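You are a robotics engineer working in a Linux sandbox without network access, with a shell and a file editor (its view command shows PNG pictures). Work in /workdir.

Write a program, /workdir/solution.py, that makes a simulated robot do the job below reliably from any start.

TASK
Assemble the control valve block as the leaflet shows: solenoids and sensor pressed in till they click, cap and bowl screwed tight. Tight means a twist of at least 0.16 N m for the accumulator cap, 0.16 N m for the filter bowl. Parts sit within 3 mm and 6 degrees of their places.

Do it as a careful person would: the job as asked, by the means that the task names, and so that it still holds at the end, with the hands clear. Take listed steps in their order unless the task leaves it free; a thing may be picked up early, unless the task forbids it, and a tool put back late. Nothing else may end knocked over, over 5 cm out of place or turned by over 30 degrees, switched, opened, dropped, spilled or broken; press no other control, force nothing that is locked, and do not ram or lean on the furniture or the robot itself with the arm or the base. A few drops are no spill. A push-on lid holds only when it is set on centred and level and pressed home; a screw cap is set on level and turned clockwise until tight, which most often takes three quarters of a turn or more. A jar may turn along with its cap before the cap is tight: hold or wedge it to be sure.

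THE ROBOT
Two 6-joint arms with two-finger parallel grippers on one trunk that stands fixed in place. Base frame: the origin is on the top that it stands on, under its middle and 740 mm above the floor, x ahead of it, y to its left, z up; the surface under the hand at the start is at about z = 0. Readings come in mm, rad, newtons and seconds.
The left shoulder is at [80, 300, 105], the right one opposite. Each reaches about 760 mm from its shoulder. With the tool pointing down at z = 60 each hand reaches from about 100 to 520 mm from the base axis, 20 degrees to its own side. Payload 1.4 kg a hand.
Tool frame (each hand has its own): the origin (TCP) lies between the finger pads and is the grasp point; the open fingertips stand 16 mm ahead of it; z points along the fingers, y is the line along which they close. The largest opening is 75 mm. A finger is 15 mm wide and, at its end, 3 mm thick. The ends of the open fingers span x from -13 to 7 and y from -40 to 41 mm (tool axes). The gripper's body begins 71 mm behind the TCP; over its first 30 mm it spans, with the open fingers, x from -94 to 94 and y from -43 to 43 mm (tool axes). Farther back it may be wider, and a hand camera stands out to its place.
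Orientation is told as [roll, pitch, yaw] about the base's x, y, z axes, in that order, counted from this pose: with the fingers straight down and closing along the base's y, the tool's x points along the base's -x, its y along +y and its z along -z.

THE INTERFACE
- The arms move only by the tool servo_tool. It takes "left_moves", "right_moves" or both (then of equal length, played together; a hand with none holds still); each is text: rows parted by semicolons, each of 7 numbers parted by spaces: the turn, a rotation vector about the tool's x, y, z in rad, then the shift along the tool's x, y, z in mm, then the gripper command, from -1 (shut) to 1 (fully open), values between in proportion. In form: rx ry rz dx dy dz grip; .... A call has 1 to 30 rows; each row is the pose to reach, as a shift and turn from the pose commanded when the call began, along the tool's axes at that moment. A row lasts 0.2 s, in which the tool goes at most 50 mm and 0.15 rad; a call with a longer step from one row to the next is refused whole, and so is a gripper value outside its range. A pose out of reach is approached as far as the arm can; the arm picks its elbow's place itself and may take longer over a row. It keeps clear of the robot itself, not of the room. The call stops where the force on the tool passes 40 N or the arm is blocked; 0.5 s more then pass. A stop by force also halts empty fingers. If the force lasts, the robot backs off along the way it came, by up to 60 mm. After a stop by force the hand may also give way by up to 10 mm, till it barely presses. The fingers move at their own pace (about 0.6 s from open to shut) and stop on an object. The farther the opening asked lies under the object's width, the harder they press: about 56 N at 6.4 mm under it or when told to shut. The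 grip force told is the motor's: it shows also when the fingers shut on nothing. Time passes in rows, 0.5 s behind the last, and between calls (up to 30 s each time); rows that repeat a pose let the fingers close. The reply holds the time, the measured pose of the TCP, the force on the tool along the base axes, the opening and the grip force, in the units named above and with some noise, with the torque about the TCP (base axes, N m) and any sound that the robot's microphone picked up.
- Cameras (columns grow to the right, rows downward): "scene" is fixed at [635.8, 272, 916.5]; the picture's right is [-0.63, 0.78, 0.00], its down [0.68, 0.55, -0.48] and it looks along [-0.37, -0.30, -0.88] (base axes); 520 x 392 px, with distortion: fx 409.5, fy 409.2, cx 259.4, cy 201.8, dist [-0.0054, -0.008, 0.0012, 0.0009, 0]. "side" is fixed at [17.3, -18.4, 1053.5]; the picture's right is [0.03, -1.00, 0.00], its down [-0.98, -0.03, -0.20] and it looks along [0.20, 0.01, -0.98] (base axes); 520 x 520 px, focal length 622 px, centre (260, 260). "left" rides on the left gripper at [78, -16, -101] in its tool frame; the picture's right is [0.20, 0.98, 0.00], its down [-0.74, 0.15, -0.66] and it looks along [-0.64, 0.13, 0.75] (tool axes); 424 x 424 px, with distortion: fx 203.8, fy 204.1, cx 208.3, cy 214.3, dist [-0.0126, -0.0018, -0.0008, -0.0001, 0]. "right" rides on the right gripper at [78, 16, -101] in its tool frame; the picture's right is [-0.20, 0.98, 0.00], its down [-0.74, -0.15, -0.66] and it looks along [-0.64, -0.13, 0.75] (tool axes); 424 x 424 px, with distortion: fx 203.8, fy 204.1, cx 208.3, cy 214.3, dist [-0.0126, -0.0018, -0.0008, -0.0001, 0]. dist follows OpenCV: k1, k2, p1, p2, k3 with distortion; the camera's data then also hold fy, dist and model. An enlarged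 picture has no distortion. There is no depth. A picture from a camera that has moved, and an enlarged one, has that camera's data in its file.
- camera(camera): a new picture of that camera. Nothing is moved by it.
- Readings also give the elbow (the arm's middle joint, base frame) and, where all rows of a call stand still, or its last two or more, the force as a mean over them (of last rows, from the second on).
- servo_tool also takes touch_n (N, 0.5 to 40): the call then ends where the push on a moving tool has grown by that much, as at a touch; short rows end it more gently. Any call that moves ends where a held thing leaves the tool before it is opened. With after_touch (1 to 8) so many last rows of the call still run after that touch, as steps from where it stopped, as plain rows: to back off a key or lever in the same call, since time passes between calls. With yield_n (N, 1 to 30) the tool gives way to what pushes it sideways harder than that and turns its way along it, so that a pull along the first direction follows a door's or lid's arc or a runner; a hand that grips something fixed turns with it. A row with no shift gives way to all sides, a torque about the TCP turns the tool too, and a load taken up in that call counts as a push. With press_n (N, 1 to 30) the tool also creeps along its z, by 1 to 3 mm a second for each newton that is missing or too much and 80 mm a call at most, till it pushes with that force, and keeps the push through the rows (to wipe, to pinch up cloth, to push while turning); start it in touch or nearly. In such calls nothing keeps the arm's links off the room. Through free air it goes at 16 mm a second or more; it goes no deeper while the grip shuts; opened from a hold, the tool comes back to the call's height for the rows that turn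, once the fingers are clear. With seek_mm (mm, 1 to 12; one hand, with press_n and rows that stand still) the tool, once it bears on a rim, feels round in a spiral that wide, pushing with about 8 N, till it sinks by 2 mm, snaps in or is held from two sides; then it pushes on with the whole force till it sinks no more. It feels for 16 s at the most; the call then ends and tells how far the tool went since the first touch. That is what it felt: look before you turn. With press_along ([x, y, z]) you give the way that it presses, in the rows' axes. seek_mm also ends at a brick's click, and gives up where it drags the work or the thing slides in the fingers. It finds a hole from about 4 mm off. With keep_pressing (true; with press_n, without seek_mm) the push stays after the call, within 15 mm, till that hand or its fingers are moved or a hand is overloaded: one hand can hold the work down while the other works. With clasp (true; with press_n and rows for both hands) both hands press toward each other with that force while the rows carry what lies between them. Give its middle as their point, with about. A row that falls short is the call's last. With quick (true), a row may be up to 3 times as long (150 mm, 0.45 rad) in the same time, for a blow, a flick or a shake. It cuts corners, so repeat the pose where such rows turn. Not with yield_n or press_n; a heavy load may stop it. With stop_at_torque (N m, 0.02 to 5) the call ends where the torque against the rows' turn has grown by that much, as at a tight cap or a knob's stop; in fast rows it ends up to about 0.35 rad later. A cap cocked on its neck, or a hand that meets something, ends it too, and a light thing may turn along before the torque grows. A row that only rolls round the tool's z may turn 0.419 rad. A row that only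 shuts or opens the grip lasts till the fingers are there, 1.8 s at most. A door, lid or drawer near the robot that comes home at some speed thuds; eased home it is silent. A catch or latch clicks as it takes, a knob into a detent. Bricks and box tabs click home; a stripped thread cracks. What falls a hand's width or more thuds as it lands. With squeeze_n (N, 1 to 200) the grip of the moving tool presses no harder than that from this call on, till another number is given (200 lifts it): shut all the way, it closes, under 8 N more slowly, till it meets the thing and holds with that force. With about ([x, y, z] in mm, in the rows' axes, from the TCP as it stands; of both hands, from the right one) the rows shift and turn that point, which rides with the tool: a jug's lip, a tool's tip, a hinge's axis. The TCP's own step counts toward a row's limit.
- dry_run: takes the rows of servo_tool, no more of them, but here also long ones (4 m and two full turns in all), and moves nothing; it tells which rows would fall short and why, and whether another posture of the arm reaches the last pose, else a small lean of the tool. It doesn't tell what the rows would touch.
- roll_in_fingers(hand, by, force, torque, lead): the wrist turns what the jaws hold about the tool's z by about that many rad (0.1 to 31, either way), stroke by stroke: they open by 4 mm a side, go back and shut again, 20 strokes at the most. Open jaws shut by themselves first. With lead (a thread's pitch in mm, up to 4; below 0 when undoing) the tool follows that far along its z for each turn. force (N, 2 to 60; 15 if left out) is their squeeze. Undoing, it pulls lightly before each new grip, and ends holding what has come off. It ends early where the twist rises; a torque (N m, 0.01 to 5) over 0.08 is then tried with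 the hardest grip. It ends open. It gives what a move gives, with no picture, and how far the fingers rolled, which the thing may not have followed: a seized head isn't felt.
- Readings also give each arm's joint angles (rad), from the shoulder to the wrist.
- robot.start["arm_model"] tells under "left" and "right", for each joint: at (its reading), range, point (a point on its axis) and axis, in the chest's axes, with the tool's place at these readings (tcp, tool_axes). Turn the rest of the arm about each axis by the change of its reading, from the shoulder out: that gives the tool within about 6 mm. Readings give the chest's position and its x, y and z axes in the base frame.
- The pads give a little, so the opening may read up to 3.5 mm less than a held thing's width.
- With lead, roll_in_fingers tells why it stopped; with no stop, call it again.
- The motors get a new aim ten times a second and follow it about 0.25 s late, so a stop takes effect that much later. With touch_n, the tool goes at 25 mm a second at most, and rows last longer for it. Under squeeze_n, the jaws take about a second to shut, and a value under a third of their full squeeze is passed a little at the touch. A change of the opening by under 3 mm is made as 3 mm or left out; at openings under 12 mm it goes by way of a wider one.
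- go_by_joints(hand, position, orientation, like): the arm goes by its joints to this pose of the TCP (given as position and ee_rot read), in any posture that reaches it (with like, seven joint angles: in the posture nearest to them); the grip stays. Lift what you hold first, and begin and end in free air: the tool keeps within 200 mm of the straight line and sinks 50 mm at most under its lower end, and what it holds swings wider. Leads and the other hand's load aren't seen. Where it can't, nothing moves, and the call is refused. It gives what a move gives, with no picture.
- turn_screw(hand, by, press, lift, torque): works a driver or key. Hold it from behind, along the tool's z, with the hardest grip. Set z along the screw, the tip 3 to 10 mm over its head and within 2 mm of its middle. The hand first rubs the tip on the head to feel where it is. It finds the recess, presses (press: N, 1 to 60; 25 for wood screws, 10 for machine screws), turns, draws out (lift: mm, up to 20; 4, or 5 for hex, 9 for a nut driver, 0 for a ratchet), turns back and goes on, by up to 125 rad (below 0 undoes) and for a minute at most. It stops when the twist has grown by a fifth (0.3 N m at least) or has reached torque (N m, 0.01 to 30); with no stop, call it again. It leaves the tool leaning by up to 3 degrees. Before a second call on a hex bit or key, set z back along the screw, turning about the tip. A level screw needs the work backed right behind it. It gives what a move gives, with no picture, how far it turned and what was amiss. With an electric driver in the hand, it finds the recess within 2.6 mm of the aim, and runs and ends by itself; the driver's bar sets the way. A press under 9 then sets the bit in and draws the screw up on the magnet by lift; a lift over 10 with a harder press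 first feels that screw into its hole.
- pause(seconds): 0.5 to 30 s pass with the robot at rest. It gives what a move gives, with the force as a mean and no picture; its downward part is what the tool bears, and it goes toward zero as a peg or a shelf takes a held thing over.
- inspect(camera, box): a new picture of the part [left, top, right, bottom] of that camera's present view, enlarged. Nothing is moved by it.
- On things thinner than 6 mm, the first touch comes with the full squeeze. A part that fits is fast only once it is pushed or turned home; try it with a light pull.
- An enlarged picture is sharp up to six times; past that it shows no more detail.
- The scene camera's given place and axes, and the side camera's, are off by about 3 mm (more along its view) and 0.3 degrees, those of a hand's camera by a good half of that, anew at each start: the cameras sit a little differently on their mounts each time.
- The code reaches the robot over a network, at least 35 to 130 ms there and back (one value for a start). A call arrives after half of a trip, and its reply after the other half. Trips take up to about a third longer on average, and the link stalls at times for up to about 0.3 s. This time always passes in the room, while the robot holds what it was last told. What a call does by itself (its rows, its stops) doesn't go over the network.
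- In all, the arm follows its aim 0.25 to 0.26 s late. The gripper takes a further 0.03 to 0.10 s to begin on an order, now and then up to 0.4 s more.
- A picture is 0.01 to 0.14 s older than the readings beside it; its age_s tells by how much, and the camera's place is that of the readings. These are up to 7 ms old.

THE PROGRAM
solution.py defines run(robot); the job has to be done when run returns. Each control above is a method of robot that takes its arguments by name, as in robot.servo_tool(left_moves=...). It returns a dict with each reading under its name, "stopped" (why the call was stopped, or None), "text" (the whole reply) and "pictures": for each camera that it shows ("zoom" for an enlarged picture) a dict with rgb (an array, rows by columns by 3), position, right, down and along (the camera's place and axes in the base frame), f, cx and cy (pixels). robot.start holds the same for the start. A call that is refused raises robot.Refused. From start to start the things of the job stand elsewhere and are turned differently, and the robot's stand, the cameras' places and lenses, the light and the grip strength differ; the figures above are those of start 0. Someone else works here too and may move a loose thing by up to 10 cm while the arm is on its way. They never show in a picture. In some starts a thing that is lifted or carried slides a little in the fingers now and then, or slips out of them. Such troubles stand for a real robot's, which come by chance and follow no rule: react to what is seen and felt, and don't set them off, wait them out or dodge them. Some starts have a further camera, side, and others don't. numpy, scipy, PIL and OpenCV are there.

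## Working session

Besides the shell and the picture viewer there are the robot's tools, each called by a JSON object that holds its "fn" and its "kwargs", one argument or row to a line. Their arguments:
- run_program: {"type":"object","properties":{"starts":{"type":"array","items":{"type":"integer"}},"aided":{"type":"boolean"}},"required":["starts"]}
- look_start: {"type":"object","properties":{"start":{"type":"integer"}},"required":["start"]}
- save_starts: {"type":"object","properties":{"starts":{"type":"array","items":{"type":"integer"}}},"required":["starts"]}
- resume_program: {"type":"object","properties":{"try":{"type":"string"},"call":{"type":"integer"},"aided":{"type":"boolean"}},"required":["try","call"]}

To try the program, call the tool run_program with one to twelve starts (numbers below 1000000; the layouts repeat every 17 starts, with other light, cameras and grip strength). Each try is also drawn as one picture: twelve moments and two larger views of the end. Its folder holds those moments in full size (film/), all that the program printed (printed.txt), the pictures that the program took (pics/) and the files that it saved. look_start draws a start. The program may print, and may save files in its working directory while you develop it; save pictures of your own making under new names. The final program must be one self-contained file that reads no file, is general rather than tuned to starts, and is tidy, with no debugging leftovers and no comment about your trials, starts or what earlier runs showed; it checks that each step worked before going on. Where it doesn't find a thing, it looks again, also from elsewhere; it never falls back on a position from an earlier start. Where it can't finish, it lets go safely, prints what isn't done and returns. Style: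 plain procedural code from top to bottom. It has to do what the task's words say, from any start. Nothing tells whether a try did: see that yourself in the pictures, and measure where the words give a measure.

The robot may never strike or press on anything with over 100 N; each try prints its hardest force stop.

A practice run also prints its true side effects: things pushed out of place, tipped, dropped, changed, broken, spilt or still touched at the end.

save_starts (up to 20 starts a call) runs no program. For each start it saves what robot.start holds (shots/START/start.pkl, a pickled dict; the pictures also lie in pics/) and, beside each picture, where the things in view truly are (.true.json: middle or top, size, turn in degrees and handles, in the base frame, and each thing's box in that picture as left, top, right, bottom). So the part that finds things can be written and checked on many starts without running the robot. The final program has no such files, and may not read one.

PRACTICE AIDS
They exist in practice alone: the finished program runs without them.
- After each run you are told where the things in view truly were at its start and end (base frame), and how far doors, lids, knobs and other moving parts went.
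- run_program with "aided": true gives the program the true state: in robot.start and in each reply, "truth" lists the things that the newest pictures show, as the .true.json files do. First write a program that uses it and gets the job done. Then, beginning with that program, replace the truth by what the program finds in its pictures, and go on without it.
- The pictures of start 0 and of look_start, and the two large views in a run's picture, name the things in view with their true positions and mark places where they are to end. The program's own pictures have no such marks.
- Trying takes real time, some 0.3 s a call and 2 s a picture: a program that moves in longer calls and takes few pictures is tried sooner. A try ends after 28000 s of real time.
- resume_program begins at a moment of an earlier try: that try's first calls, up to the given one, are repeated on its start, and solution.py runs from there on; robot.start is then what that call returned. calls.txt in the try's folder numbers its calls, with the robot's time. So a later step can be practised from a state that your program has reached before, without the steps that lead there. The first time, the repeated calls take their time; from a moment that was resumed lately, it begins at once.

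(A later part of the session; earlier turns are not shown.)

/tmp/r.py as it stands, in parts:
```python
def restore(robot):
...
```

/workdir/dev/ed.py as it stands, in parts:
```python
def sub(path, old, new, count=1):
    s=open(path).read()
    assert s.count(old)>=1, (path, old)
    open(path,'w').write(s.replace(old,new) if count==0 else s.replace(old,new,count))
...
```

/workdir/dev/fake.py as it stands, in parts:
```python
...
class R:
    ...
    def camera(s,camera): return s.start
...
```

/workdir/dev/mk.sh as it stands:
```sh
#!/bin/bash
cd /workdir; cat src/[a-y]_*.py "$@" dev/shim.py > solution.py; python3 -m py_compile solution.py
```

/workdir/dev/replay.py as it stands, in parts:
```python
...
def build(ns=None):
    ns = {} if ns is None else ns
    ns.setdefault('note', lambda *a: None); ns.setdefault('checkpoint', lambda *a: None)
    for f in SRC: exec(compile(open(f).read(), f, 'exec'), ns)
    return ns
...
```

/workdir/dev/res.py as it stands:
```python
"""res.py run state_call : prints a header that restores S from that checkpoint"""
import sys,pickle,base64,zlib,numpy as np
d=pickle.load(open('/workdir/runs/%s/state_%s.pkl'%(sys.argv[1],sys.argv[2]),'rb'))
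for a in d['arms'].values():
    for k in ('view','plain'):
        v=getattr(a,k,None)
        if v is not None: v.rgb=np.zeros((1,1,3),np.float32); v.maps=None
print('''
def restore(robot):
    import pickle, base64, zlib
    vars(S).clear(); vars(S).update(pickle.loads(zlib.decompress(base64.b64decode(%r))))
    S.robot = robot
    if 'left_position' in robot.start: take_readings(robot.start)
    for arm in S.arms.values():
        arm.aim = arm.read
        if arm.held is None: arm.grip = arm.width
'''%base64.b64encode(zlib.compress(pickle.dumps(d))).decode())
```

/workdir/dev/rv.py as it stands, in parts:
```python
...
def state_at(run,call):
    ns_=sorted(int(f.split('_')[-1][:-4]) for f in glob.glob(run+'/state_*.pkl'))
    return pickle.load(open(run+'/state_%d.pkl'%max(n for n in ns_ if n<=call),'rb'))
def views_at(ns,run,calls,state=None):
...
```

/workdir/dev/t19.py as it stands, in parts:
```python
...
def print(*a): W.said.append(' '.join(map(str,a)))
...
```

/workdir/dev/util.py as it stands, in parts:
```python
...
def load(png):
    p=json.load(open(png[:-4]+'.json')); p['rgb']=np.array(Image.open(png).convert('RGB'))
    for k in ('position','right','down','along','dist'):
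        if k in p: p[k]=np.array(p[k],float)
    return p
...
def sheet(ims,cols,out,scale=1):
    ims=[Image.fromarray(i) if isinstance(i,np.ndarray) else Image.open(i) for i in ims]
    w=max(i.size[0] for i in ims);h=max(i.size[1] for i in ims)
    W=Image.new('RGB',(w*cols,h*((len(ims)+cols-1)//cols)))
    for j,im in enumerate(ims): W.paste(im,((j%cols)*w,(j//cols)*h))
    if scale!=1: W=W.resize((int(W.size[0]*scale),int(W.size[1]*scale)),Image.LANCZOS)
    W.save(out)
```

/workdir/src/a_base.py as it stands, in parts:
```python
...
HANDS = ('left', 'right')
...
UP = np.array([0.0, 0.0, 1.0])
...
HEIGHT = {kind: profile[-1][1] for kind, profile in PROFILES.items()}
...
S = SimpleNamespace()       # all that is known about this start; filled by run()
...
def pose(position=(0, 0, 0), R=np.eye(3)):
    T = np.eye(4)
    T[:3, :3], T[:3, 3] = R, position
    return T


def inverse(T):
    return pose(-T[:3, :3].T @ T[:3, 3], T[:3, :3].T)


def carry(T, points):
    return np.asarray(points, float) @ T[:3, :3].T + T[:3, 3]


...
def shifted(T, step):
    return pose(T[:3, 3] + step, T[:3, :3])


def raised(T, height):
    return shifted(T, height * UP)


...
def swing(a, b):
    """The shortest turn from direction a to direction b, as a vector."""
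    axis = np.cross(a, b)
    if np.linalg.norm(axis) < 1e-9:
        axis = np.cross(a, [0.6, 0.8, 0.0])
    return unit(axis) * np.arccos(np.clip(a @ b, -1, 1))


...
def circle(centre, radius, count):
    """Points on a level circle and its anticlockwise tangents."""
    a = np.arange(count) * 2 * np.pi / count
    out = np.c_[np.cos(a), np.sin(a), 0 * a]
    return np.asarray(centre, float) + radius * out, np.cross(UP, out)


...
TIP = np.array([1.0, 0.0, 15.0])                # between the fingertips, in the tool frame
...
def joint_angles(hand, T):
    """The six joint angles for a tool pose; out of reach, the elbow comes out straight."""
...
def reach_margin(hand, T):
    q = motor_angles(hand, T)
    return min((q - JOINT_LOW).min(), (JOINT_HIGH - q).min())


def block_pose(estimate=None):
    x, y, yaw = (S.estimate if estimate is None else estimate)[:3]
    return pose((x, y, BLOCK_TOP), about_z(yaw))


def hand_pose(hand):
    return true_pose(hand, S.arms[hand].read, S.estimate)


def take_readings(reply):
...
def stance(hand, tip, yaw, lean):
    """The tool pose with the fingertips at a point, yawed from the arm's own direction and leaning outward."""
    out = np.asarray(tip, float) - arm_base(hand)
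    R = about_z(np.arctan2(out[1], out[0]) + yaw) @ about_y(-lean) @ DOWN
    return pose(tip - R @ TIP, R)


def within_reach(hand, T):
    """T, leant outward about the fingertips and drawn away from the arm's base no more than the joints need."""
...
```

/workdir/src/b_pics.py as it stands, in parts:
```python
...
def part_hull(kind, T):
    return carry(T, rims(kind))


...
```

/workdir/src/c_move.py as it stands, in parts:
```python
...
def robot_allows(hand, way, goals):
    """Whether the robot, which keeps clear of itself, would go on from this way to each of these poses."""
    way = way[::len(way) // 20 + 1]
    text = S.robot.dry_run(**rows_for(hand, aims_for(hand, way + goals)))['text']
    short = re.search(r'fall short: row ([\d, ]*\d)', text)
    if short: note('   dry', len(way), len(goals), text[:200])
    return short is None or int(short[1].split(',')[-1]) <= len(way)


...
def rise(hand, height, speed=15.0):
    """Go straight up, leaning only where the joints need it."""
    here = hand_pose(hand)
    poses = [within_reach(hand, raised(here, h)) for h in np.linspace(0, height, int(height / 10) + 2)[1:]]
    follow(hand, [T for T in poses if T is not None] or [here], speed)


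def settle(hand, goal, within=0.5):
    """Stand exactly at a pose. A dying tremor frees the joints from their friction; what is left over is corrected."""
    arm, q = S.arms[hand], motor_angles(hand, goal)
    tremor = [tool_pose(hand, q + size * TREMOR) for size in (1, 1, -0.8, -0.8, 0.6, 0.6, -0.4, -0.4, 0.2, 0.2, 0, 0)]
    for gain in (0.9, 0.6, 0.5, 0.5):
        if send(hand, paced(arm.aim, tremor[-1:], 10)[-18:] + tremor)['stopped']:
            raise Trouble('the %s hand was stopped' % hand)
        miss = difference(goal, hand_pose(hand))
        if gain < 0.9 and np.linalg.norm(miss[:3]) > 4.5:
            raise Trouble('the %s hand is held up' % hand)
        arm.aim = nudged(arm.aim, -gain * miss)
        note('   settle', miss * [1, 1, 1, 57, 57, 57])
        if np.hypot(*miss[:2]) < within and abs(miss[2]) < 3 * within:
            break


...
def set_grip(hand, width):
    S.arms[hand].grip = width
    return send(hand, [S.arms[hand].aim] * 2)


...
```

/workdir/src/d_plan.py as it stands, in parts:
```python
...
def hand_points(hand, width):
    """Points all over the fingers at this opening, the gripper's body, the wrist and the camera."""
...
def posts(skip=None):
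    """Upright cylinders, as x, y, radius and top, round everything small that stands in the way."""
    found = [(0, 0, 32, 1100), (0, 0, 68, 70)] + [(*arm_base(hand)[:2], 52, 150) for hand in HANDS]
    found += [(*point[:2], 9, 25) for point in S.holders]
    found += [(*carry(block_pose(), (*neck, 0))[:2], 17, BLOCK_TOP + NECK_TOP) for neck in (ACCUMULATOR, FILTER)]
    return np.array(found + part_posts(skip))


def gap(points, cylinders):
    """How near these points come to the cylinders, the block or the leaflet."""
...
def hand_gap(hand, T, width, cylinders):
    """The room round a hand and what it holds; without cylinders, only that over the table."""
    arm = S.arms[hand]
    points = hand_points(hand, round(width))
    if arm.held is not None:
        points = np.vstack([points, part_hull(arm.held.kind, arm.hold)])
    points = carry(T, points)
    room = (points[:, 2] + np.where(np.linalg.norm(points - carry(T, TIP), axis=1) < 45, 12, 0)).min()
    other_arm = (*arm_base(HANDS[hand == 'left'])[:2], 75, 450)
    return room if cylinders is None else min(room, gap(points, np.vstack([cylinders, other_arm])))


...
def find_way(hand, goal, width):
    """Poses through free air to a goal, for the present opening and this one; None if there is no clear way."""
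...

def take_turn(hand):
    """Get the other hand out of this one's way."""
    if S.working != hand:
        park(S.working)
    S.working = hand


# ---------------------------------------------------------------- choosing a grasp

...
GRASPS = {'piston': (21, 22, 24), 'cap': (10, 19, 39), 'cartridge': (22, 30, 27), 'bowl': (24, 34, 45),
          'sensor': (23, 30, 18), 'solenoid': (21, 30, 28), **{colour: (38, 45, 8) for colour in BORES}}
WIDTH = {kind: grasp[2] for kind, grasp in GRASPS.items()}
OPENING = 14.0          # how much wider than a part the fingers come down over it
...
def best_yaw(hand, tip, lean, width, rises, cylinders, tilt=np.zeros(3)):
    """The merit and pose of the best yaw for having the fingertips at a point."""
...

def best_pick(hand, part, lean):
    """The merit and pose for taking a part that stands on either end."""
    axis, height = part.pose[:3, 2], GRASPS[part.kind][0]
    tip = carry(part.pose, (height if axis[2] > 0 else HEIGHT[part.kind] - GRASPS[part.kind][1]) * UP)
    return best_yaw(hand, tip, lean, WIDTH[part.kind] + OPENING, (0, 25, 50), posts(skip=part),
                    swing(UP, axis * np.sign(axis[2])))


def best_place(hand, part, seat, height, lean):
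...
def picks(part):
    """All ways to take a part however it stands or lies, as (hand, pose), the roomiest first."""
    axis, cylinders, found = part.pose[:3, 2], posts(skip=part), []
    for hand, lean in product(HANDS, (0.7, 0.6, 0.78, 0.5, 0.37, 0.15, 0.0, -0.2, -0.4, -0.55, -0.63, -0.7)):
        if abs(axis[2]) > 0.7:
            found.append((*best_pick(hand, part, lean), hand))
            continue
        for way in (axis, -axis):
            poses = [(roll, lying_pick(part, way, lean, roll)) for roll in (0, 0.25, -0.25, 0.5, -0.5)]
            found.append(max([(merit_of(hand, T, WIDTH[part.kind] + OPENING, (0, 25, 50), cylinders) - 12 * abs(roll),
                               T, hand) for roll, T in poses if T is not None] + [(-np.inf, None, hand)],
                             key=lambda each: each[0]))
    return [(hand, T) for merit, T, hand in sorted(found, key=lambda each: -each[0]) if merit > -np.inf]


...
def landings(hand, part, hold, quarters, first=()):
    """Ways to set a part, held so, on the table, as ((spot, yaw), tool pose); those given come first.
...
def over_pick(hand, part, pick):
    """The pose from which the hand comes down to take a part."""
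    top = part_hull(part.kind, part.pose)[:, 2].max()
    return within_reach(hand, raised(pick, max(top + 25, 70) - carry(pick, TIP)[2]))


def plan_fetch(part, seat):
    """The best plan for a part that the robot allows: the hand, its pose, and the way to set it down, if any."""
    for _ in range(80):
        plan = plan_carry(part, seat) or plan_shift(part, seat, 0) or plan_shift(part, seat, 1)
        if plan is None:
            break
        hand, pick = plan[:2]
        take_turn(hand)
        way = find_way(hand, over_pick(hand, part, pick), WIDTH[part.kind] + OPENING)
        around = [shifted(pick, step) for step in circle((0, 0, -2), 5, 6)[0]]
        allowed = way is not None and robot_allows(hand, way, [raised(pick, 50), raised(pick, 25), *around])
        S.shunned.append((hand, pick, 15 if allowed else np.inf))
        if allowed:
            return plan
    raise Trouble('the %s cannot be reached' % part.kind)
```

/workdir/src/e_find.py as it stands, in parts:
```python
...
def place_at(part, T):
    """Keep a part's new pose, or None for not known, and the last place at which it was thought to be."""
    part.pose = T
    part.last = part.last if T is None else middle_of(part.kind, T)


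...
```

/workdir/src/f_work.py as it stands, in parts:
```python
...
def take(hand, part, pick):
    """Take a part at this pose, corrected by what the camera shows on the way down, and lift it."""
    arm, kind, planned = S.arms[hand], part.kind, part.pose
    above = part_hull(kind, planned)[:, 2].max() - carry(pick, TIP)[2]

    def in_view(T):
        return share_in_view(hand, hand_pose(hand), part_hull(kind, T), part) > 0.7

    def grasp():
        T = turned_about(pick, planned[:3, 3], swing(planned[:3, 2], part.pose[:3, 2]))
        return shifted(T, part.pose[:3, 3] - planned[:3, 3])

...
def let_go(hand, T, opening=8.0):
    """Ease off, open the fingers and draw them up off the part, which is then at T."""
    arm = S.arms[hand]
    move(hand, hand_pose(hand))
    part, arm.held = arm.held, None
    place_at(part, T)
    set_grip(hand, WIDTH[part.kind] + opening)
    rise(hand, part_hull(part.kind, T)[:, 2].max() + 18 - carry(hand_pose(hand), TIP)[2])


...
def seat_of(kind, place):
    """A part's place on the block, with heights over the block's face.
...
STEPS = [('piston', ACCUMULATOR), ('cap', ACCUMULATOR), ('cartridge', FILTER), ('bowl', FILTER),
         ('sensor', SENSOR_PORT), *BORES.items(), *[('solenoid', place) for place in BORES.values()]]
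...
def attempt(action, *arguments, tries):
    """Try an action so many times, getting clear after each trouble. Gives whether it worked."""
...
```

```bash
cd /workdir && dev/mk.sh && cat > dev/t30.py <<'E'
from rv import *
ns=build(); globals().update(ns)
vars(S).update(state_at('/workdir/runs/023_start57',456)); 
part=[p for p in S.parts if p.kind=='sensor'][0]; place_at(part,pose((130.5,-250,0))); seat=seat_of(*STEPS[4]); seat.part=part
np.set_printoptions(precision=2,suppress=True,linewidth=200)
print(S.estimate[21:27])
cyl=posts(skip=part)
for hand in HANDS:
  for lean in np.arange(-0.8,1.0,0.15):
    s=''
    for yaw in np.arange(-2.4,2.41,0.2):
        T=stance(hand,np.array([130.5,-250,23]),yaw,lean)
        m=[reach_margin(hand,raised(T,h)) for h in (0,25,50)]
        r=min(hand_gap(hand,raised(T,h),32,cyl) for h in (0,25,50))
        s+='.' if m[0]<0.02 else 'k' if min(m)<0.02 else 'c' if r<0.5 else '#'
    print('%5.2f'%lean,s)
for hand,T in picks(part):
    hold=inverse(T)@part.pose
    print(hand,joint_angles(hand,T),'lean %.2f'%np.arctan2(-hold[0,2],-hold[2,2]),len(list(islice(landings(hand,part,hold,0),48))))
E
cd dev && python3 t30.py
```

```text
[ 0.    0.   -0.   -0.09 -0.02  0.03]
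-0.80 ..c...................c..
-0.65 ..k...................c..
-0.50 ......................k..
-0.35 .........................
-0.20 .........................
-0.05 .........................
 0.10 .........................
 0.25 .........................
 0.40 ...........kkk...........
 0.55 ........kccccccck........
 0.70 .......cccccccccck.......
 0.85 ......kccccccccccc.......
-0.80 kkkkkkkkkk....kkkkkkkkkkk
-0.65 kkkkkkkkkkkkkkkkkkkkkkkkk
-0.50 kkkkkkkkkkkkkkkkkkkkkkkkk
-0.35 kkkkkkkkkkkkkkkkkkkkkkkkk
-0.20 kkkkkkkk#cccccccckkkkkkkk
-0.05 kkkkkkcc#cccccccccckkkkk.
 0.10 .kkkkkcccccccccccckkkkk..
 0.25 ..kkkkcccccccccccckkk....
 0.40 ....kkkcccccccccckkk.....
 0.55 .....kkkccccccckkkk......
 0.70 .......kkkc..kkkk........
 0.85 .........................
right [ 0.37 -0.58  2.58  1.14  1.57  0.5 ] lean -0.00 48
right [ 0.26 -0.34  2.51  1.15  1.5   0.38] lean -0.20 48
```

```bash
cd /workdir && cp -r src dev/bak23 && cat dev/ed.py && PYTHONPATH=dev python3 - <<'E'
from ed import *
sub('src/d_plan.py','''    axis, height = part.pose[:3, 2], GRASPS[part.kind][0]
    tip = carry(part.pose, (height if axis[2] > 0 else HEIGHT[part.kind] - GRASPS[part.kind][1]) * UP)
    return best_yaw(hand, tip, lean, WIDTH[part.kind] + OPENING, (0, 25, 50), posts(skip=part),
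                    swing(UP, axis * np.sign(axis[2])))
''','''    axis, height = part.pose[:3, 2], GRASPS[part.kind][0]
    tip = carry(part.pose, (height if axis[2] > 0 else HEIGHT[part.kind] - GRASPS[part.kind][1]) * UP)
    rises = np.linspace(0, top_of(part) + 10 - tip[2], 3)
    return best_yaw(hand, tip, lean, WIDTH[part.kind] + OPENING, rises, posts(skip=part),
                    swing(UP, axis * np.sign(axis[2])))
''')
sub('src/d_plan.py','''def best_pick(hand, part, lean):''','''def top_of(part):
    return part_hull(part.kind, part.pose)[:, 2].max()


def best_pick(hand, part, lean):''')
sub('src/d_plan.py','WIDTH[part.kind] + OPENING, (0, 25, 50), cylinders) - 12','WIDTH[part.kind] + OPENING, (0, 20, 40), cylinders) - 12')
sub('src/d_plan.py','''    top = part_hull(part.kind, part.pose)[:, 2].max()
    return within_reach(hand, raised(pick, max(top + 25, 70) - carry(pick, TIP)[2]))''','''    return within_reach(hand, raised(pick, max(top_of(part) + 25, 70) - carry(pick, TIP)[2]))''')
sub('src/d_plan.py','''        take_turn(hand)
        way = find_way(hand, over_pick(hand, part, pick), WIDTH[part.kind] + OPENING)
        around = [shifted(pick, step) for step in circle((0, 0, -2), 5, 6)[0]]
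        allowed = way is not None and robot_allows(hand, way, [raised(pick, 50), raised(pick, 25), *around])
''','''        take_turn(hand)
        if S.arms[hand].grip != width:
            set_grip(hand, width)
        way = find_way(hand, over_pick(hand, part, pick), width)
        around = [shifted(pick, step) for step in circle((0, 0, -2), 5, 6)[0]]
        descent = [raised(pick, h) for h in np.linspace(top_of(part) + 10 - carry(pick, TIP)[2], 0, 3)]
        allowed = way is not None and robot_allows(hand, way, descent + around)
''')
sub('src/d_plan.py','''the hand, its pose, and the way to set it down, if any."""
''','''the hand, its pose, and the way to set it down, if any."""
    width = WIDTH[part.kind] + OPENING
''')
sub('src/d_plan.py',"[:2], 75, 450)","[:2], 60, 450)")
sub('src/f_work.py',"above = part_hull(kind, planned)[:, 2].max() - carry(pick, TIP)[2]","above = top_of(part) - carry(pick, TIP)[2]")
sub('src/f_work.py',"rise(hand, part_hull(part.kind, T)[:, 2].max() + 18 -","rise(hand, top_of(part) + 18 -")
sub('src/c_move.py','''    """Whether the robot, which keeps clear of itself, would go on from this way to each of these poses."""
    way = way[::len(way) // 20 + 1]''','''    """Whether the robot, which keeps its fingers clear of itself, would go on from this way to each of these poses."""
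    way = way[::len(way) // 20 + 1]''')
sub('src/c_move.py','''    for gain in (0.9, 0.6, 0.5, 0.5):
''','''    far = 0
    for gain in (0.9, 0.6, 0.5, 0.5, 0.5):
''')
sub('src/c_move.py','''        if gain < 0.9 and np.linalg.norm(miss[:3]) > 4.5:
''','''        far = far + 1 if np.linalg.norm(miss[:3]) > 4.5 else 0
        if far > 1:
''')
E
cd dev && sed -i 's/for h in (0,25,50)/for h in (0,15,31)/g' t30.py && python3 t30.py; sed -n 1,60p t19.py
```

```text
def sub(path, old, new, count=1):
    s=open(path).read()
    assert s.count(old)>=1, (path, old)
    open(path,'w').write(s.replace(old,new) if count==0 else s.replace(old,new,count))
def between(path, a, b, new):
    s=open(path).read(); i=s.index(a); j=s.index(b,i) if b else len(s)
    open(path,'w').write(s[:i]+new+s[j:])
[ 0.    0.   -0.   -0.09 -0.02  0.03]
-0.80 ..c...................c..
-0.65 ..k...................c..
-0.50 ......................c..
-0.35 .........................
-0.20 .........................
-0.05 .........................
 0.10 .........................
 0.25 .........................
 0.40 ...........kkk...........
 0.55 ........cccccccck........
 0.70 .......cccccccccck.......
 0.85 ......kccc#ccccccc.......
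-0.80 ccccckkkkk....kkkkkccccck
-0.65 kccccckkkkkkkkkkkkccccckk
-0.50 kcccccccckkkkkkc#cccccckk
-0.35 kkccc####ccccccccccccckkk
-0.20 kkcccc###ccccccccccccckkk
-0.05 kkcccccc#ccccccccccccckk.
 0.10 .kkcccccccccccccccccckk..
 0.25 ..kkcccccccccccccccck....
 0.40 ....kkcccccccccccckk.....
 0.55 .....kkccccccccckkk......
 0.70 .......kkkc..ckkk........
 0.85 .........................
right [ 0.19 -0.36  2.53  1.16  1.48  0.46] lean -0.20 48
right [ 0.37 -0.58  2.58  1.14  1.57  0.5 ] lean -0.00 48
right [ 1.17  0.05  2.4   1.21  1.75 -0.3 ] lean -0.55 48
right [-0.07 -0.19  2.51  1.18  1.38  0.48] lean -0.40 48
"""kinematic dry run of the whole job: t19.py first last move_chance drop_chance seed"""
from replay import *
import copy, builtins
ns=build(globals())
np.set_printoptions(precision=2,suppress=True,linewidth=200)
BASE=pickle.load(open('../runs/019_start18/state_%d.pkl'%sorted(int(f.split('_')[-1][:-4]) for f in glob.glob('../runs/019_start18/state_*.pkl'))[1],'rb'))
def layout(s):
    seen={}
    for f in glob.glob('../shots/%d/pics/*.true.json'%s):
        for t in json.load(open(f))['things']: seen[(t['name'],tuple(t.get('centre',t.get('top',[]))))]=t
    return list(seen.values())
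W=SimpleNamespace()
class Rob:
    class Refused(Exception): pass
def setup(s):
    vars(S).clear(); vars(S).update(copy.deepcopy(BASE)); S.robot=Rob; S.parts=[]; S.shunned=[]
    rel=S.holders-np.r_[S.estimate[:2],0]
    for t in layout(s):
        if t['name'] in KIND:
            k=KIND[t['name']]; c=np.array(t['centre'],float); T=pose(c-HEIGHT[k]/2*UP)
            if t['tilt']: T=turned_about(T,c,np.array([0,-.23,0]))
            S.parts.append(SimpleNamespace(kind=k,pose=T,last=c,fitted=False,true=T))
        if t['name']=='leaflet':
            yaw=np.radians(t['yaw']+90); S.leaflet=pose(np.r_[t['centre'][:2],0]-about_z(yaw)@[96.5,0,0],about_z(yaw))
    y=[p for p in S.parts if p.kind=='yellow'][0].pose[:2,3]
    S.estimate[:3]=y[0]+49,y[1]-285,0; S.holders=rel+np.r_[S.estimate[:2],0]
    for h,a in S.arms.items():
        a.read=a.aim=tool_pose(h,motor_angles(h,stance(h,(250,480*SIDE[h],150),0,.3))); a.torque=np.zeros(3); a.force=np.zeros(3); a.grip=a.width=0.
    W.rows=0; W.strokes=0; W.said=[]; W.dropping=None
def free_place(part,centre,reach,lying):
    for _ in range(300):
        d=rng.uniform(-1,1,2)
        if np.hypot(*d)>1: continue
        c=np.r_[centre[:2]+d*reach,0]
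        T=at_rest(part.kind,pose(c,about_z(rng.uniform(0,7))@about_y(np.pi/2))) if lying else pose(c)
        if gap(part_hull(part.kind,T)+UP,posts(skip=part))>2 and c[0]>20: return T
    return None
def send(hand,aims,pushing=False):
    arm=S.arms[hand]; W.rows+=len(aims); prev=arm.aim
    for a in aims:
        d=difference(a,prev); prev=a
        if np.linalg.norm(d[:3])>50 or np.linalg.norm(d[3:])>.15: W.said.append('LONG ROW')
        q=joint_angles(hand,a)
        if min((q-JOINT_LOW).min(),(JOINT_HIGH-q).min())<-.045: W.said.append('LIMIT %s %s'%(hand,q))
    arm.read=arm.aim=aims[-1]
    if arm.held is not None:
        arm.held.true=hand_pose(hand)@arm.hold
        if W.dropping and arm.held.true[2,3]>45:
            part,arm.held=arm.held,None; W.dropping=None; part.last=carry(hand_pose(hand),TIP); arm.width=0
            part.true=free_place(part,part.last,130,True); W.said.append('drop %s %s'%(part.kind,middle_of(part.kind,part.true)[:2]))
            raise Trouble('slip')
    else:
        tip=carry(hand_pose(hand),TIP); arm.width=arm.grip
        if arm.grip==0:
            for p in S.parts:
                l=carry(inverse(p.true),tip)
                if np.hypot(*l[:2])<9 and 0<l[2]<HEIGHT[p.kind]-1: arm.width=WIDTH[p.kind]
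    return dict(stopped=None,text='')
def robot_allows(*a): return True
def snap(*a): return None
```

```bash
cd /workdir/dev && sed -n 60,120p t19.py; (time python3 t19.py 0 9 0 0 1 > /tmp/a.txt 2>&1) 2>/tmp/ta.txt & cd /workdir/dev; python3 t19.py 9 17 0 0 1 > /tmp/b.txt 2>&1; wait; cut -c1-200 /tmp/a.txt /tmp/b.txt; cat /tmp/ta.txt
```

```text
def snap(*a): return None
def sight_block(*a): return None
def check_hold(*a): pass
def regard(*a): return block_pose()
def push_down(*a): return True
def examine(hand,part,reach):
    for p in S.parts:
        if p.kind==part.kind and np.linalg.norm(middle_of(p.kind,p.true)-middle_of(p.kind,part.pose))<reach+3: return None,p.true
    return None,None
def notice_moves(hand,view,target):
    for p in S.parts:
        if not p.fitted and p.true[2,2]>.9 and np.abs(p.true[:2,3]-target.last[:2]).max()<100 and (p is not target or p.pose is None): place_at(p,p.true)
def take_looks(looks):
    for l in looks: go_to(*l)
    return looks
def likely_poses(views,kind,xs,ys,tried):
    for p in S.parts:
        m=middle_of(kind,p.true)
        if p.kind==kind and p.pose is None and xs[0]<m[0]<xs[-1] and ys[0]<m[1]<ys[-1]: yield p.true
def seated_level(hand,seat):
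    if np.linalg.norm(seat.part.true[:2,3]-seated(seat,0)[:2,3])>3 or seat.part.true[2,3]<10: return None
    seat.part.pose=seat.part.true=seated(seat,seat.home); seat.part.fitted=True; return seat.home
_stroke=stroke
def stroke(*a):
    _stroke(*a); W.strokes+=1; return 1.0*(W.strokes%2==0)
_let_go=let_go
def let_go(hand,T,*a):
    S.arms[hand].held.true=T; part=S.arms[hand].held; _let_go(hand,T,*a); part.true=T
def print(*a): W.said.append(' '.join(map(str,a)))
def note(*a):
    if a[0]=='=====' and a[-1]: W.said.append('shift %s %d'%(a[1],a[-1][0]))
if __name__=='__main__':
  a,b,pm,pd,seed=int(sys.argv[1]),int(sys.argv[2]),float(sys.argv[3]),float(sys.argv[4]),int(sys.argv[5])
  for s in range(a,b):
    rng=np.random.default_rng(seed*100+s); setup(s); t0=time.time(); left=0
    for kind,place in STEPS:
        seat=seat_of(kind,place)
        part=min([p for p in S.parts if p.kind==kind and not p.fitted],key=lambda p:np.linalg.norm(p.last-seated(seat,0)[:3,3]))
        if rng.random()<pm:
            T=free_place(part,part.true[:3,3],100,False); part.true=part.true if T is None else T
        W.dropping=rng.random()<pd; n=len(W.said); where=middle_of(kind,part.true)[:2]
        if not attempt(fit_part,seat,tries=3):
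            W.said.append('FAILED %s at %s'%(kind,middle_of(kind,seat.part.true))); left+=1
            pickle.dump((dict(vars(S),robot=None),seat),open('/tmp/fail_%d_%d_%s.pkl'%(seed,s,kind),'wb'))
            for arm in S.arms.values(): arm.held=None
            seat.part.pose=seat.part.true=seated(seat,seat.home); seat.part.fitted=True
    said=[x for i,x in enumerate(W.said) if x not in W.said[max(0,i-1):i] and x!='Trouble: slip']
    builtins.print(s,'left',left,'rows',W.rows,'%.0fs'%(time.time()-t0),' | '.join(said)[:900],flush=True)
0 left 0 rows 2031 4s 
1 left 0 rows 1991 4s 
2 left 0 rows 1959 3s 
3 left 0 rows 2014 3s 
4 left 0 rows 2056 4s 
5 left 0 rows 1893 4s 
6 left 0 rows 2121 4s 
7 left 0 rows 1935 3s 
8 left 0 rows 2018 3s 
9 left 0 rows 2018 4s 
10 left 0 rows 2111 5s 
11 left 0 rows 1973 3s 
12 left 0 rows 2126 3s 
13 left 0 rows 2007 3s 
14 left 0 rows 2009 4s 
15 left 0 rows 1980 3s 
16 left 0 rows 1985 3s 

real	0m33.263s
user	0m32.874s
sys	0m0.152s
```

```bash
cd /workdir && ls runs/023_start57/ | grep state; sed -n 449,458p runs/023_start57/calls.txt | cut -c1-100; python3 dev/res.py 023_start57 451 > /tmp/r.py; cat > dev/e10.py <<'E'

def run(robot):
    restore(robot)
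    seats = [seat_of(*STEPS[i]) for i in (4,)]
    while seats and attempt(fit_part, seats[0], tries=3):
        seats.pop(0)
    print(len(seats))
E
dev/mk.sh /tmp/r.py dev/e10.py
```

```text
state_0.pkl
state_255.pkl
state_288.pkl
state_451.pkl
state_458.pkl
state_460.pkl
state_464.pkl
state_466.pkl
state_469.pkl
state_471.pkl
state_474.pkl
state_476.pkl
state_479.pkl
state_481.pkl
state_486.pkl
state_488.pkl
state_57.pkl
state_93.pkl
449 685.5 s camera
450 685.6 s inspect
451 687.2 s servo_tool
452 690.1 s servo_tool
453 695.6 s servo_tool
454 695.7 s camera
455 695.8 s inspect
456 701.9 s servo_tool
457 702.0 s dry_run
458 702.4 s dry_run
```

{"fn": "resume_program", "kwargs": {
  "try": "023_start57",
  "call": 451
}}

```text
start 57: the program ran to its end; ended at 835 s after 95 calls; force stops 0; side effects: none; picture: runs/026_start57/film.png
truly, at the start (base frame, mm): green valve spool middle [373.0, -29.0, 28.0], turned 106.0 degrees; red valve spool middle [210.0, 225.0, 32.0], turned -90.0 degrees; blue valve spool middle [154.0, 59.0, 28.0], turned 123.0 degrees; yellow valve spool middle [210.0, 185.0, 32.0], turned -90.0 degrees; accumulator piston middle [382.0, -189.0, 17.0], turned -16.0 degrees; filter cartridge middle [356.0, 70.0, 23.0], turned 48.0 degrees; shift solenoid middle [213.0, -439.0, 27.0], turned 33.0 degrees; shift solenoid middle [372.0, -107.0, 27.0], turned 106.0 degrees; shift solenoid middle [70.0, -131.0, 27.0], turned 172.0 degrees; shift solenoid middle [223.0, -310.0, 27.0], turned -68.0 degrees; accumulator cap middle [92.0, 79.0, 14.0], turned -29.0 degrees; filter bowl middle [350.0, 185.0, 26.0], turned -160.0 degrees; leaflet middle [563.0, -163.0, 133.0], turned -105.0 degrees; small seal box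 middle [585.0, -520.0, 24.0], turned -92.0 degrees; small seal bin middle [603.0, -520.0, 38.0], turned -91.0 degrees; small plug box middle [585.0, -650.0, 24.0], turned -90.0 degrees
truly, at the end (base frame, mm): green valve spool middle [373.0, -29.0, 28.0], turned 106.0 degrees; red valve spool middle [210.0, 225.0, 32.0], turned -90.0 degrees; blue valve spool middle [154.0, 59.0, 28.0], turned 123.0 degrees; yellow valve spool middle [210.0, 185.0, 32.0], turned -90.0 degrees; accumulator piston middle [290.0, -25.0, 61.0], turned 15.0 degrees; shift solenoid middle [213.0, -439.0, 27.0], turned 33.0 degrees; shift solenoid middle [372.0, -107.0, 27.0], turned 106.0 degrees; shift solenoid middle [70.0, -131.0, 27.0], turned 172.0 degrees; shift solenoid middle [223.0, -310.0, 27.0], turned -68.0 degrees; accumulator cap middle [290.0, -25.0, 70.0], turned 60.0 degrees; filter bowl middle [290.0, -108.0, 82.0], turned 161.0 degrees; pressure sensor middle [290.0, -182.0, 66.0], turned -13.0 degrees; leaflet middle [563.0, -163.0, 133.0], turned -105.0 degrees
Trouble: the right hand is held up
0
```

```bash
cd /workdir && cut -c1-230 runs/026_start57/notes.txt | head -60; python3 - <<'E'
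import pickle
log=pickle.load(open('runs/026_start57/log.pkl','rb'))
for n,name,kw,d,dt in log:
    t=d.get('text','')
    if 'short' in t: print(n,name,[l for l in t.splitlines() if 'short' in l], d.get('right_position'), d.get('right_grip_width'))
E
```

```text
3 shift sensor merit 0.39 [ 1.5 -1.5  0. ]
4 measure sensor moved [-0.05  0.27  0.39] at [ 131.45 -250.01   22.39] [0. 0. 1.] share 0.94 205
7    dry 18 9 right hand would fall short: row 18, 19 (row 18: the arm would meet the robot's body; short by 5.0 mm and 0.017 rad; another posture of the arm reaches the last pose)
8    dry 18 9 right hand would fall short: row 18, 19, 20, 21, 22, 23, 24, 25, 26, 27 (row 18: the arm would meet the robot's body; short by 5.0 mm and 0.017 rad; no clear posture reaches the last pose from here; i
9    dry 18 9 right hand would fall short: row 18, 19, 20, 21, 22, 23, 24, 25, 26, 27 (row 18: the arm would meet the robot's body; short by 4.0 mm and 0.017 rad; no clear posture reaches the last pose from here; i
10    dry 18 9 right hand would fall short: row 18, 19, 20, 21, 22, 23, 24, 25, 26, 27 (row 18: the arm would meet the robot's body; short by 7.0 mm and 0.035 rad; no clear posture reaches the last pose from here; i
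11 ===== sensor right [ 1.16  0.05  2.4   1.22  1.75 -0.3 ] [0, (array([ 355.  , -464.57,    0.  ]), np.float64(-1.5000000000000002))]
13 shift sensor merit 0.52 [0. 0. 0.]
14 measure sensor moved [ 1.16  0.86 -0.53] at [ 132.62 -249.15   21.86] [-0. -0.  1.] share 0.94 153
15    settle [ 0.81  1.44 -1.27  0.01  0.33  0.15]
16    settle [-0.36 -0.06  0.07 -0.19  0.04 -0.16]
18 shift sensor merit 0.44 [0. 0. 0.]
19 measure sensor moved [-0.5   1.08 -0.11] at [ 132.11 -248.07   21.76] [-0. -0.  1.] share 0.92 171
20    settle [ 0.23  2.41 -8.78  1.67 -0.71 -0.3 ]
21 TROUBLE the right hand is held up
24    !! None True  32.0 [ 0.  -0.5 -1.3]
26 shift sensor merit 0.38 [ 0.  -1.5  0. ]
27 measure sensor moved [-0.77 -0.49  0.26] at [ 131.34 -250.07   22.01] [-0.  0.  1.] share 0.94 203
29 ===== sensor right [-0.07 -0.19  2.51  1.18  1.38  0.48] [0, (array([ 355.  , -464.54,    0.  ]), np.float64(-1.3500000000000003))]
31 shift sensor merit 0.47 [-1.5  0.   0. ]
32 measure sensor moved [0.47 0.64 0.44] at [ 130.31 -249.43   22.46] [ 0. -0.  1.] share 0.87 173
33    settle [-3.73  0.92  0.66  0.13  0.79  0.16]
34    settle [-0.89  0.62  0.45 -0.06  0.12  0.04]
36 shift sensor merit 0.48 [0. 0. 0.]
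37 measure sensor moved [0.7  0.28 0.54] at [ 131.01 -249.15   23.  ] [ 0.01 -0.    1.  ] share 0.89 176
38    settle [ 0.61 -0.22  0.65 -0.01 -0.16 -0.11]
39 width 16.5
41 hold change [-0.52  0.22 -0.15] [ 0.55 -0.05  0.24] share 0.90 103 w 16.5
43 hold change [ 1.17 -0.42  2.23] [-0.17 -0.02 -0.08] share 0.80 98 w 16.5
44    settle [ 0.67 -0.04  0.44  0.   -0.07 -0.17]
44    lower [-0.67  0.04 -0.44] lag 0.0 [0.1 0.2 0.1]
45    lower [ 0.47 -1.19 -1.44] lag 3.0 [-0.3 -0.1  0.1]
46    lower [ 0.32 -0.79 -4.92] lag 3.5 [0.2 0.3 0.4]
47    lower [  0.39  -0.5  -10.01] lag 2.4 [ 0.8 -0.1  0.4]
48    lower [  0.51  -0.62 -12.77] lag 3.7 [-0.8  0.   0.7]
49    lower [  0.3   -1.15 -12.96] lag 7.5 [ 0.1 -0.3  2.3]
49 set down [ 356.16 -465.24   -0.98] [-0.    0.01  1.  ]
54 shift sensor merit 0.52 [-1.5 -1.5  0. ]
55 measure sensor moved [ 0.64  1.33 -0.43] at [ 355.27 -465.28   21.57] [0. 0. 1.] share 0.90 185
57 ===== sensor right [-0.51  0.12  2.05  0.6   1.57  0.  ] []
59 shift sensor merit 0.59 [1.5 0.  0. ]
60 measure sensor moved [-0.76 -0.31  0.38] at [ 356.01 -465.59   21.96] [0. 0. 1.] share 0.96 198
61    settle [ 0.73 -0.39 -1.2  -0.05 -0.04  0.06]
63 shift sensor merit 0.36 [ 0.  -1.5  0. ]
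64 measure sensor moved [ 0.02  0.37 -0.19] at [ 356.03 -466.72   21.76] [0. 0. 1.] share 0.95 205
65    settle [-1.05  0.94 -0.36 -0.07 -0.1   0.12]
66    settle [ 0.24 -0.09  0.96  0.09  0.08  0.08]
67 width 16.5
69 hold change [ 0.19  0.71 -0.15] [ 0.22 -0.16 -0.09] share 0.93 112 w 16.5
72 hold change [-0.61 -0.65  0.29] [-0.12 -0.06  0.05] share 0.94 106 w 16.5
72 regard [-0.7   0.54 -0.11 -0.01  0.11 -0.  ]
73    settle [0.95 0.62 1.25 0.03 0.12 0.08]
74    settle [ 0.77 -0.13  0.02  0.07 -0.05  0.  ]
76 hold change [ 0.08 -0.1   0.13] [ 0.03  0.12 -0.01] share 0.93 108 w 16.5
76 regard [-0.67  0.5   0.02 -0.03  0.07  0.1 ]
77    settle [ 0.5  -0.14  0.02  0.27 -0.1  -0.28]
78    settle [-0.91 -0.79 -0.6  -0.11  0.01 -0.05]
79    settle [-0.46  0.09 -0.21 -0.24 -0.05 -0.05]
79    lower [ 0.46 -0.09  0.21] lag 0.2 [0.3 0.9 0.4]
80    lower [-0.19  0.31 -2.39] lag 1.6 [-0.6  0.1 -1.1]
7 dry_run ["right hand would fall short: row 18, 19 (row 18: the arm would meet the robot's body; short by 5.0 mm and 0.017 rad; another posture of the arm reaches the last pose)"] None None
8 dry_run ["right hand would fall short: row 18, 19, 20, 21, 22, 23, 24, 25, 26, 27 (row 18: the arm would meet the robot's body; short by 5.0 mm and 0.017 rad; no clear posture reaches the last pose from here; it does with the tool turned by [-0.262, 0.035, 0.017] rad about the base axes)"] None None
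9 dry_run ["right hand would fall short: row 18, 19, 20, 21, 22, 23, 24, 25, 26, 27 (row 18: the arm would meet the robot's body; short by 4.0 mm and 0.017 rad; no clear posture reaches the last pose from here; it does with the tool turned by [-0.227, 0.105, 0.052] rad about the base axes)"] None None
10 dry_run ["right hand would fall short: row 18, 19, 20, 21, 22, 23, 24, 25, 26, 27 (row 18: the arm would meet the robot's body; short by 7.0 mm and 0.035 rad; no clear posture reaches the last pose from here; it does with the tool turned by [-0.209, 0.14, 0.07] rad about the base axes)"] None None
```

```bash
cd /workdir && python3 - <<'E'
import pickle
log=pickle.load(open('runs/026_start57/log.pkl','rb'))
for n,name,kw,d,dt in log:
    if 12<=n<=24 and name=='servo_tool': print(n,d['t'],d['right_position'],d['right_ee_rot'],d['right_contact_force'],d['right_wrist_torque'],d['right_joint angles'],d['stopped'],[l for l in d['text'].splitlines() if not l.startswith(('left_','right_','chest','t:'))])
E
ls runs/026_start57/film; cat > dev/t31.py <<'E'
from rv import *
ns=build(); globals().update(ns)
run='/workdir/runs/026_start57'
V=views_at(ns,run,[13,18],state_at(run,21))
ims=[np.clip(v.rgb,0,255).astype(np.uint8) for v in V.values()]
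sheet(ims,2,'/tmp/a.png',1.5)
np.set_printoptions(precision=1,suppress=True,linewidth=200)
log=pickle.load(open(run+'/log.pkl','rb'))
for n,name,kw,d,dt in log:
    if n in (17,20):
        take_readings(d); T=hand_pose('right'); P=carry(T,hand_points('right',32)); cyl=posts()
        print(n,carry(T,TIP),block_pose()[:3,3])
        g=np.array([gap(p[None],cyl) for p in P]); 
        for i in np.argsort(g)[:8]: print('  ',hand_points('right',32)[i],P[i],g[i])
        i=np.argsort(P[:,2]+1000*(np.linalg.norm(hand_points('right',32),axis=1)<60))[:3]; print(P[i],hand_points('right',32)[i])
        print(carry(T,[(-94,-44,-62),(-94,44,-62),(101,17,-100)]))
E
cd dev && python3 t31.py
```

```text
12 710.1 [159.5, -248.2, 101.0] [-0.049, 0.557, 1.513] [-1.0, -1.8, -0.8] [-0.03, -0.04, 0.0] [1.063, -0.075, 0.0, 2.227, 1.48, 1.848, -0.394] None ["right joints allow a turn about the tool's z of: [1.92, -0.873]"]
15 714.2 [146.0, -255.3, 81.1] [0.068, 0.626, 1.576] [-0.6, -0.4, -0.2] [0.01, 0.01, 0.02] [1.072, 0.003, 0.0, 2.295, 1.436, 1.796, -0.414] None ["right joints allow a turn about the tool's z of: [0.175, -1.047]"]
16 717.5 [147.1, -253.8, 79.7] [0.075, 0.622, 1.585] [0.9, 0.1, 0.1] [-0.02, -0.05, 0.03] [1.07, 0.01, 0.0, 2.292, 1.431, 1.792, -0.422] None ["right joints allow a turn about the tool's z of: [0.349, -1.047]"]
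17 718.9 [146.2, -254.0, 61.3] [0.086, 0.641, 1.592] [0.9, 7.5, 5.3] [-0.97, 0.33, -0.21] [1.073, 0.068, 0.0, 2.332, 1.354, 1.792, -0.419] None ["right joints allow a turn about the tool's z of: [0.175, -1.047]"]
20 722.4 [146.0, -254.6, 61.0] [0.091, 0.654, 1.598] [1.0, 6.8, 5.2] [-0.88, 0.35, -0.17] [1.077, 0.08, 0.0, 2.332, 1.356, 1.794, -0.415] None ["right joints allow a turn about the tool's z of: [0.175, -1.047]"]
21 725.6 [146.2, -254.1, 60.6] [0.087, 0.647, 1.597] [3.3, 11.5, 8.5] [-1.67, 0.62, -0.4] [1.08, 0.075, 0.0, 2.334, 1.351, 1.794, -0.415] None ["right joints allow a turn about the tool's z of: [0.0, -0.349]"]
22 726.6 [146.6, -254.7, 61.2] [0.086, 0.649, 1.593] [1.1, 6.0, 3.9] [-0.85, 0.29, -0.2] [1.075, 0.075, 0.0, 2.332, 1.354, 1.798, -0.415] None ["right joints allow a turn about the tool's z of: [0.175, -1.047]"]
23 729.1 [207.4, -215.8, 136.2] [-0.354, 0.298, 1.391] [-0.9, -0.4, -0.9] [0.02, 0.0, 0.04] [1.038, -0.192, 0.0, 2.077, 1.412, 2.005, -0.372] None ["right joints allow a turn about the tool's z of: [2.618, -1.571]"]
24 733.4 [244.5, -465.1, 147.9] [-0.012, -0.181, -0.735] [0.0, -0.5, -1.3] [0.03, 0.04, 0.0] [-0.721, -0.089, 0.0, 1.805, 1.244, 1.587, 0.012] None ["right joints allow a turn about the tool's z of: [2.094, -2.094]"]
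00_0s.png
01_25s.png
02_61s.png
03_117s.png
04_152s.png
05_212s.png
06_262s.png
07_362s.png
08_452s.png
09_562s.png
10_785s.png
11_835s.png
17 [ 132.1 -249.9   33.2] [262.2 -99.6  56. ]
   [ 7. 16.  5.] [ 116.2 -248.7   45. ] 5.354324992646196
   [-1.3 16.  11. ] [ 116.4 -244.9   35.5] 5.50654228077941
   [ 1. 16. 16.] [ 116.1 -249.5   32.5] 5.538396907532324
   [-5. 16. 16.] [ 116.4 -244.5   29.2] 5.620701205726224
   [  7. -16.   5.] [ 148.2 -250.5   44.7] 5.787425041955441
   [  1. -16.  16.] [ 148.1 -251.4   32.2] 5.8012945069848705
   [ -1.3 -16.   11. ] [ 148.3 -246.8   35.2] 5.80991171399948
   [ -5. -16.  16.] [ 148.3 -246.3   29. ] 5.83969429043384
[[ 169.3 -183.2   41.5]
 [ 152.1 -182.2   41.6]
 [ 120.2 -180.4   41.8]] [[-52.5 -33.2 -29. ]
 [-52.5 -16.  -29. ]
 [-52.5  16.  -29. ]]
[[ 183.1 -131.2   47. ]
 [  95.3 -126.1   47.6]
 [ 114.9 -271.8  184. ]]
20 [ 131.8 -250.8   32.8] [262.2 -99.6  56. ]
   [ -5. -16.  16.] [ 148.  -247.2   28.5] 5.390234519139744
   [ -1.3 -16.   11. ] [ 148.  -247.6   34.8] 5.413144139422286
   [  7. -16.   5.] [ 147.9 -251.3   44.3] 5.615282676314475
   [  1. -16.  16.] [ 147.7 -252.3   31.8] 5.669061737212747
   [-1.3 16.  11. ] [ 116.  -245.9   35.1] 5.696793310262045
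   [ 7. 16.  5.] [ 115.9 -249.5   44.6] 5.7141365738977505
   [-5. 16. 16.] [ 116.  -245.5   28.8] 5.792994425513079
   [ -0.3 -16.    5. ] [ 148.2 -245.1   40.3] 5.865466503283077
[[ 168.8 -183.9   40. ]
 [ 151.6 -183.    40.2]
 [ 119.7 -181.2   40.5]] [[-52.5 -33.2 -29. ]
 [-52.5 -16.  -29. ]
 [-52.5  16.  -29. ]]
[[ 182.5 -131.8   44.9]
 [  94.7 -127.    45.7]
 [ 115.1 -270.8  183.9]]
```

View /tmp/a.png

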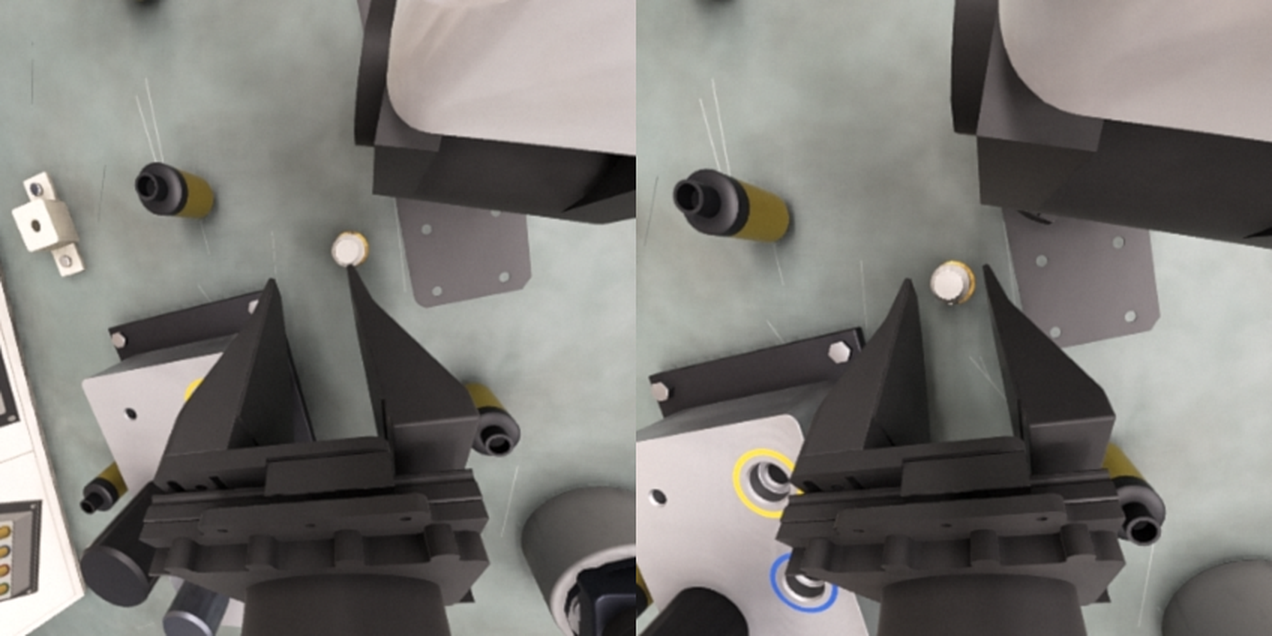

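```bash
cd /workdir && cat > solution.py <<'E'
import numpy as np
from PIL import Image
def run(robot):
    print(robot.start['right_position'], robot.start['right_contact_force'])
    for c in ('scene', 'side'):
        try: p = robot.camera(camera=c)['pictures'][c]
        except Exception as e: print(e); continue
        X = np.array([100., -275, 150]) - p['position']
        u = p['cx'] + p['f'] * X @ p['right'] / (X @ p['along']); v = p['cy'] + p['f'] * X @ p['down'] / (X @ p['along'])
        print(c, u, v, p['position'])
        z = robot.inspect(camera=c, box=[int(u - 55), int(v - 55), int(u + 55), int(v + 55)])['pictures']['zoom']
        Image.fromarray(z['rgb']).save('my_%s.png' % c)
E
head -3 runs/026_start57/calls.txt; sed -n 466,472p runs/026_start57/calls.txt
```

```text
1 1.0 s servo_tool
2 1.1 s camera
3 2.6 s servo_tool
466 714.2 s servo_tool
467 717.5 s servo_tool
468 718.9 s servo_tool
469 719.0 s camera
470 719.1 s inspect
471 722.4 s servo_tool
472 725.6 s servo_tool
```

{"fn": "resume_program", "kwargs": {
  "try": "026_start57",
  "call": 471
}}

```text
start 57: the program ran to its end; ended at 723 s after 4 calls; force stops 0; side effects: none; picture: runs/027_start57/film.png
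truly, at the start (base frame, mm): green valve spool middle [373.0, -29.0, 28.0], turned 106.0 degrees; red valve spool middle [210.0, 225.0, 32.0], turned -90.0 degrees; blue valve spool middle [154.0, 59.0, 28.0], turned 123.0 degrees; yellow valve spool middle [210.0, 185.0, 32.0], turned -90.0 degrees; accumulator piston middle [382.0, -189.0, 17.0], turned -16.0 degrees; filter cartridge middle [356.0, 70.0, 23.0], turned 48.0 degrees; shift solenoid middle [213.0, -439.0, 27.0], turned 33.0 degrees; shift solenoid middle [372.0, -107.0, 27.0], turned 106.0 degrees; shift solenoid middle [70.0, -131.0, 27.0], turned 172.0 degrees; shift solenoid middle [223.0, -310.0, 27.0], turned -68.0 degrees; accumulator cap middle [92.0, 79.0, 14.0], turned -29.0 degrees; filter bowl middle [350.0, 185.0, 26.0], turned -160.0 degrees; leaflet middle [563.0, -163.0, 133.0], turned -105.0 degrees; small seal box middle [585.0, -520.0, 24.0], turned -92.0 degrees; small seal bin middle [603.0, -520.0, 38.0], turned -91.0 degrees; small plug box middle [585.0, -650.0, 24.0], turned -90.0 degrees
truly, at the end (base frame, mm): red valve spool middle [210.0, 225.0, 32.0], turned -90.0 degrees; blue valve spool middle [154.0, 59.0, 28.0], turned 123.0 degrees; yellow valve spool middle [210.0, 185.0, 32.0], turned -90.0 degrees; shift solenoid middle [213.0, -439.0, 27.0], turned 33.0 degrees; shift solenoid middle [372.0, -107.0, 27.0], turned 106.0 degrees; shift solenoid middle [70.0, -131.0, 27.0], turned 172.0 degrees; shift solenoid middle [223.0, -310.0, 27.0], turned -68.0 degrees; accumulator cap middle [290.0, -25.0, 70.0], turned 60.0 degrees; filter bowl middle [290.0, -108.0, 82.0], turned 161.0 degrees; pressure sensor middle [127.0, -250.0, 22.0], turned 3.0 degrees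; leaflet middle [563.0, -163.0, 133.0], turned -105.0 degrees
[146.1, -254.6, 60.7] [1.7, 6.7, 4.9]
scene 299.233782584819 245.45838607133257 [-713.4 -877.9 1256.7]
side 234.4931710578008 313.2258042527229 [-221.1 -792.5  440.7]
```

```bash
cd /workdir && python3 -c "
from PIL import Image
a=[Image.open('runs/027_start57/my_%s.png'%c).resize((650,650)) for c in ('scene','side')]
o=Image.new('RGB',(1300,650)); o.paste(a[0],(0,0)); o.paste(a[1],(650,0)); o.save('/tmp/a.png')"
```

```text
(no output)
```

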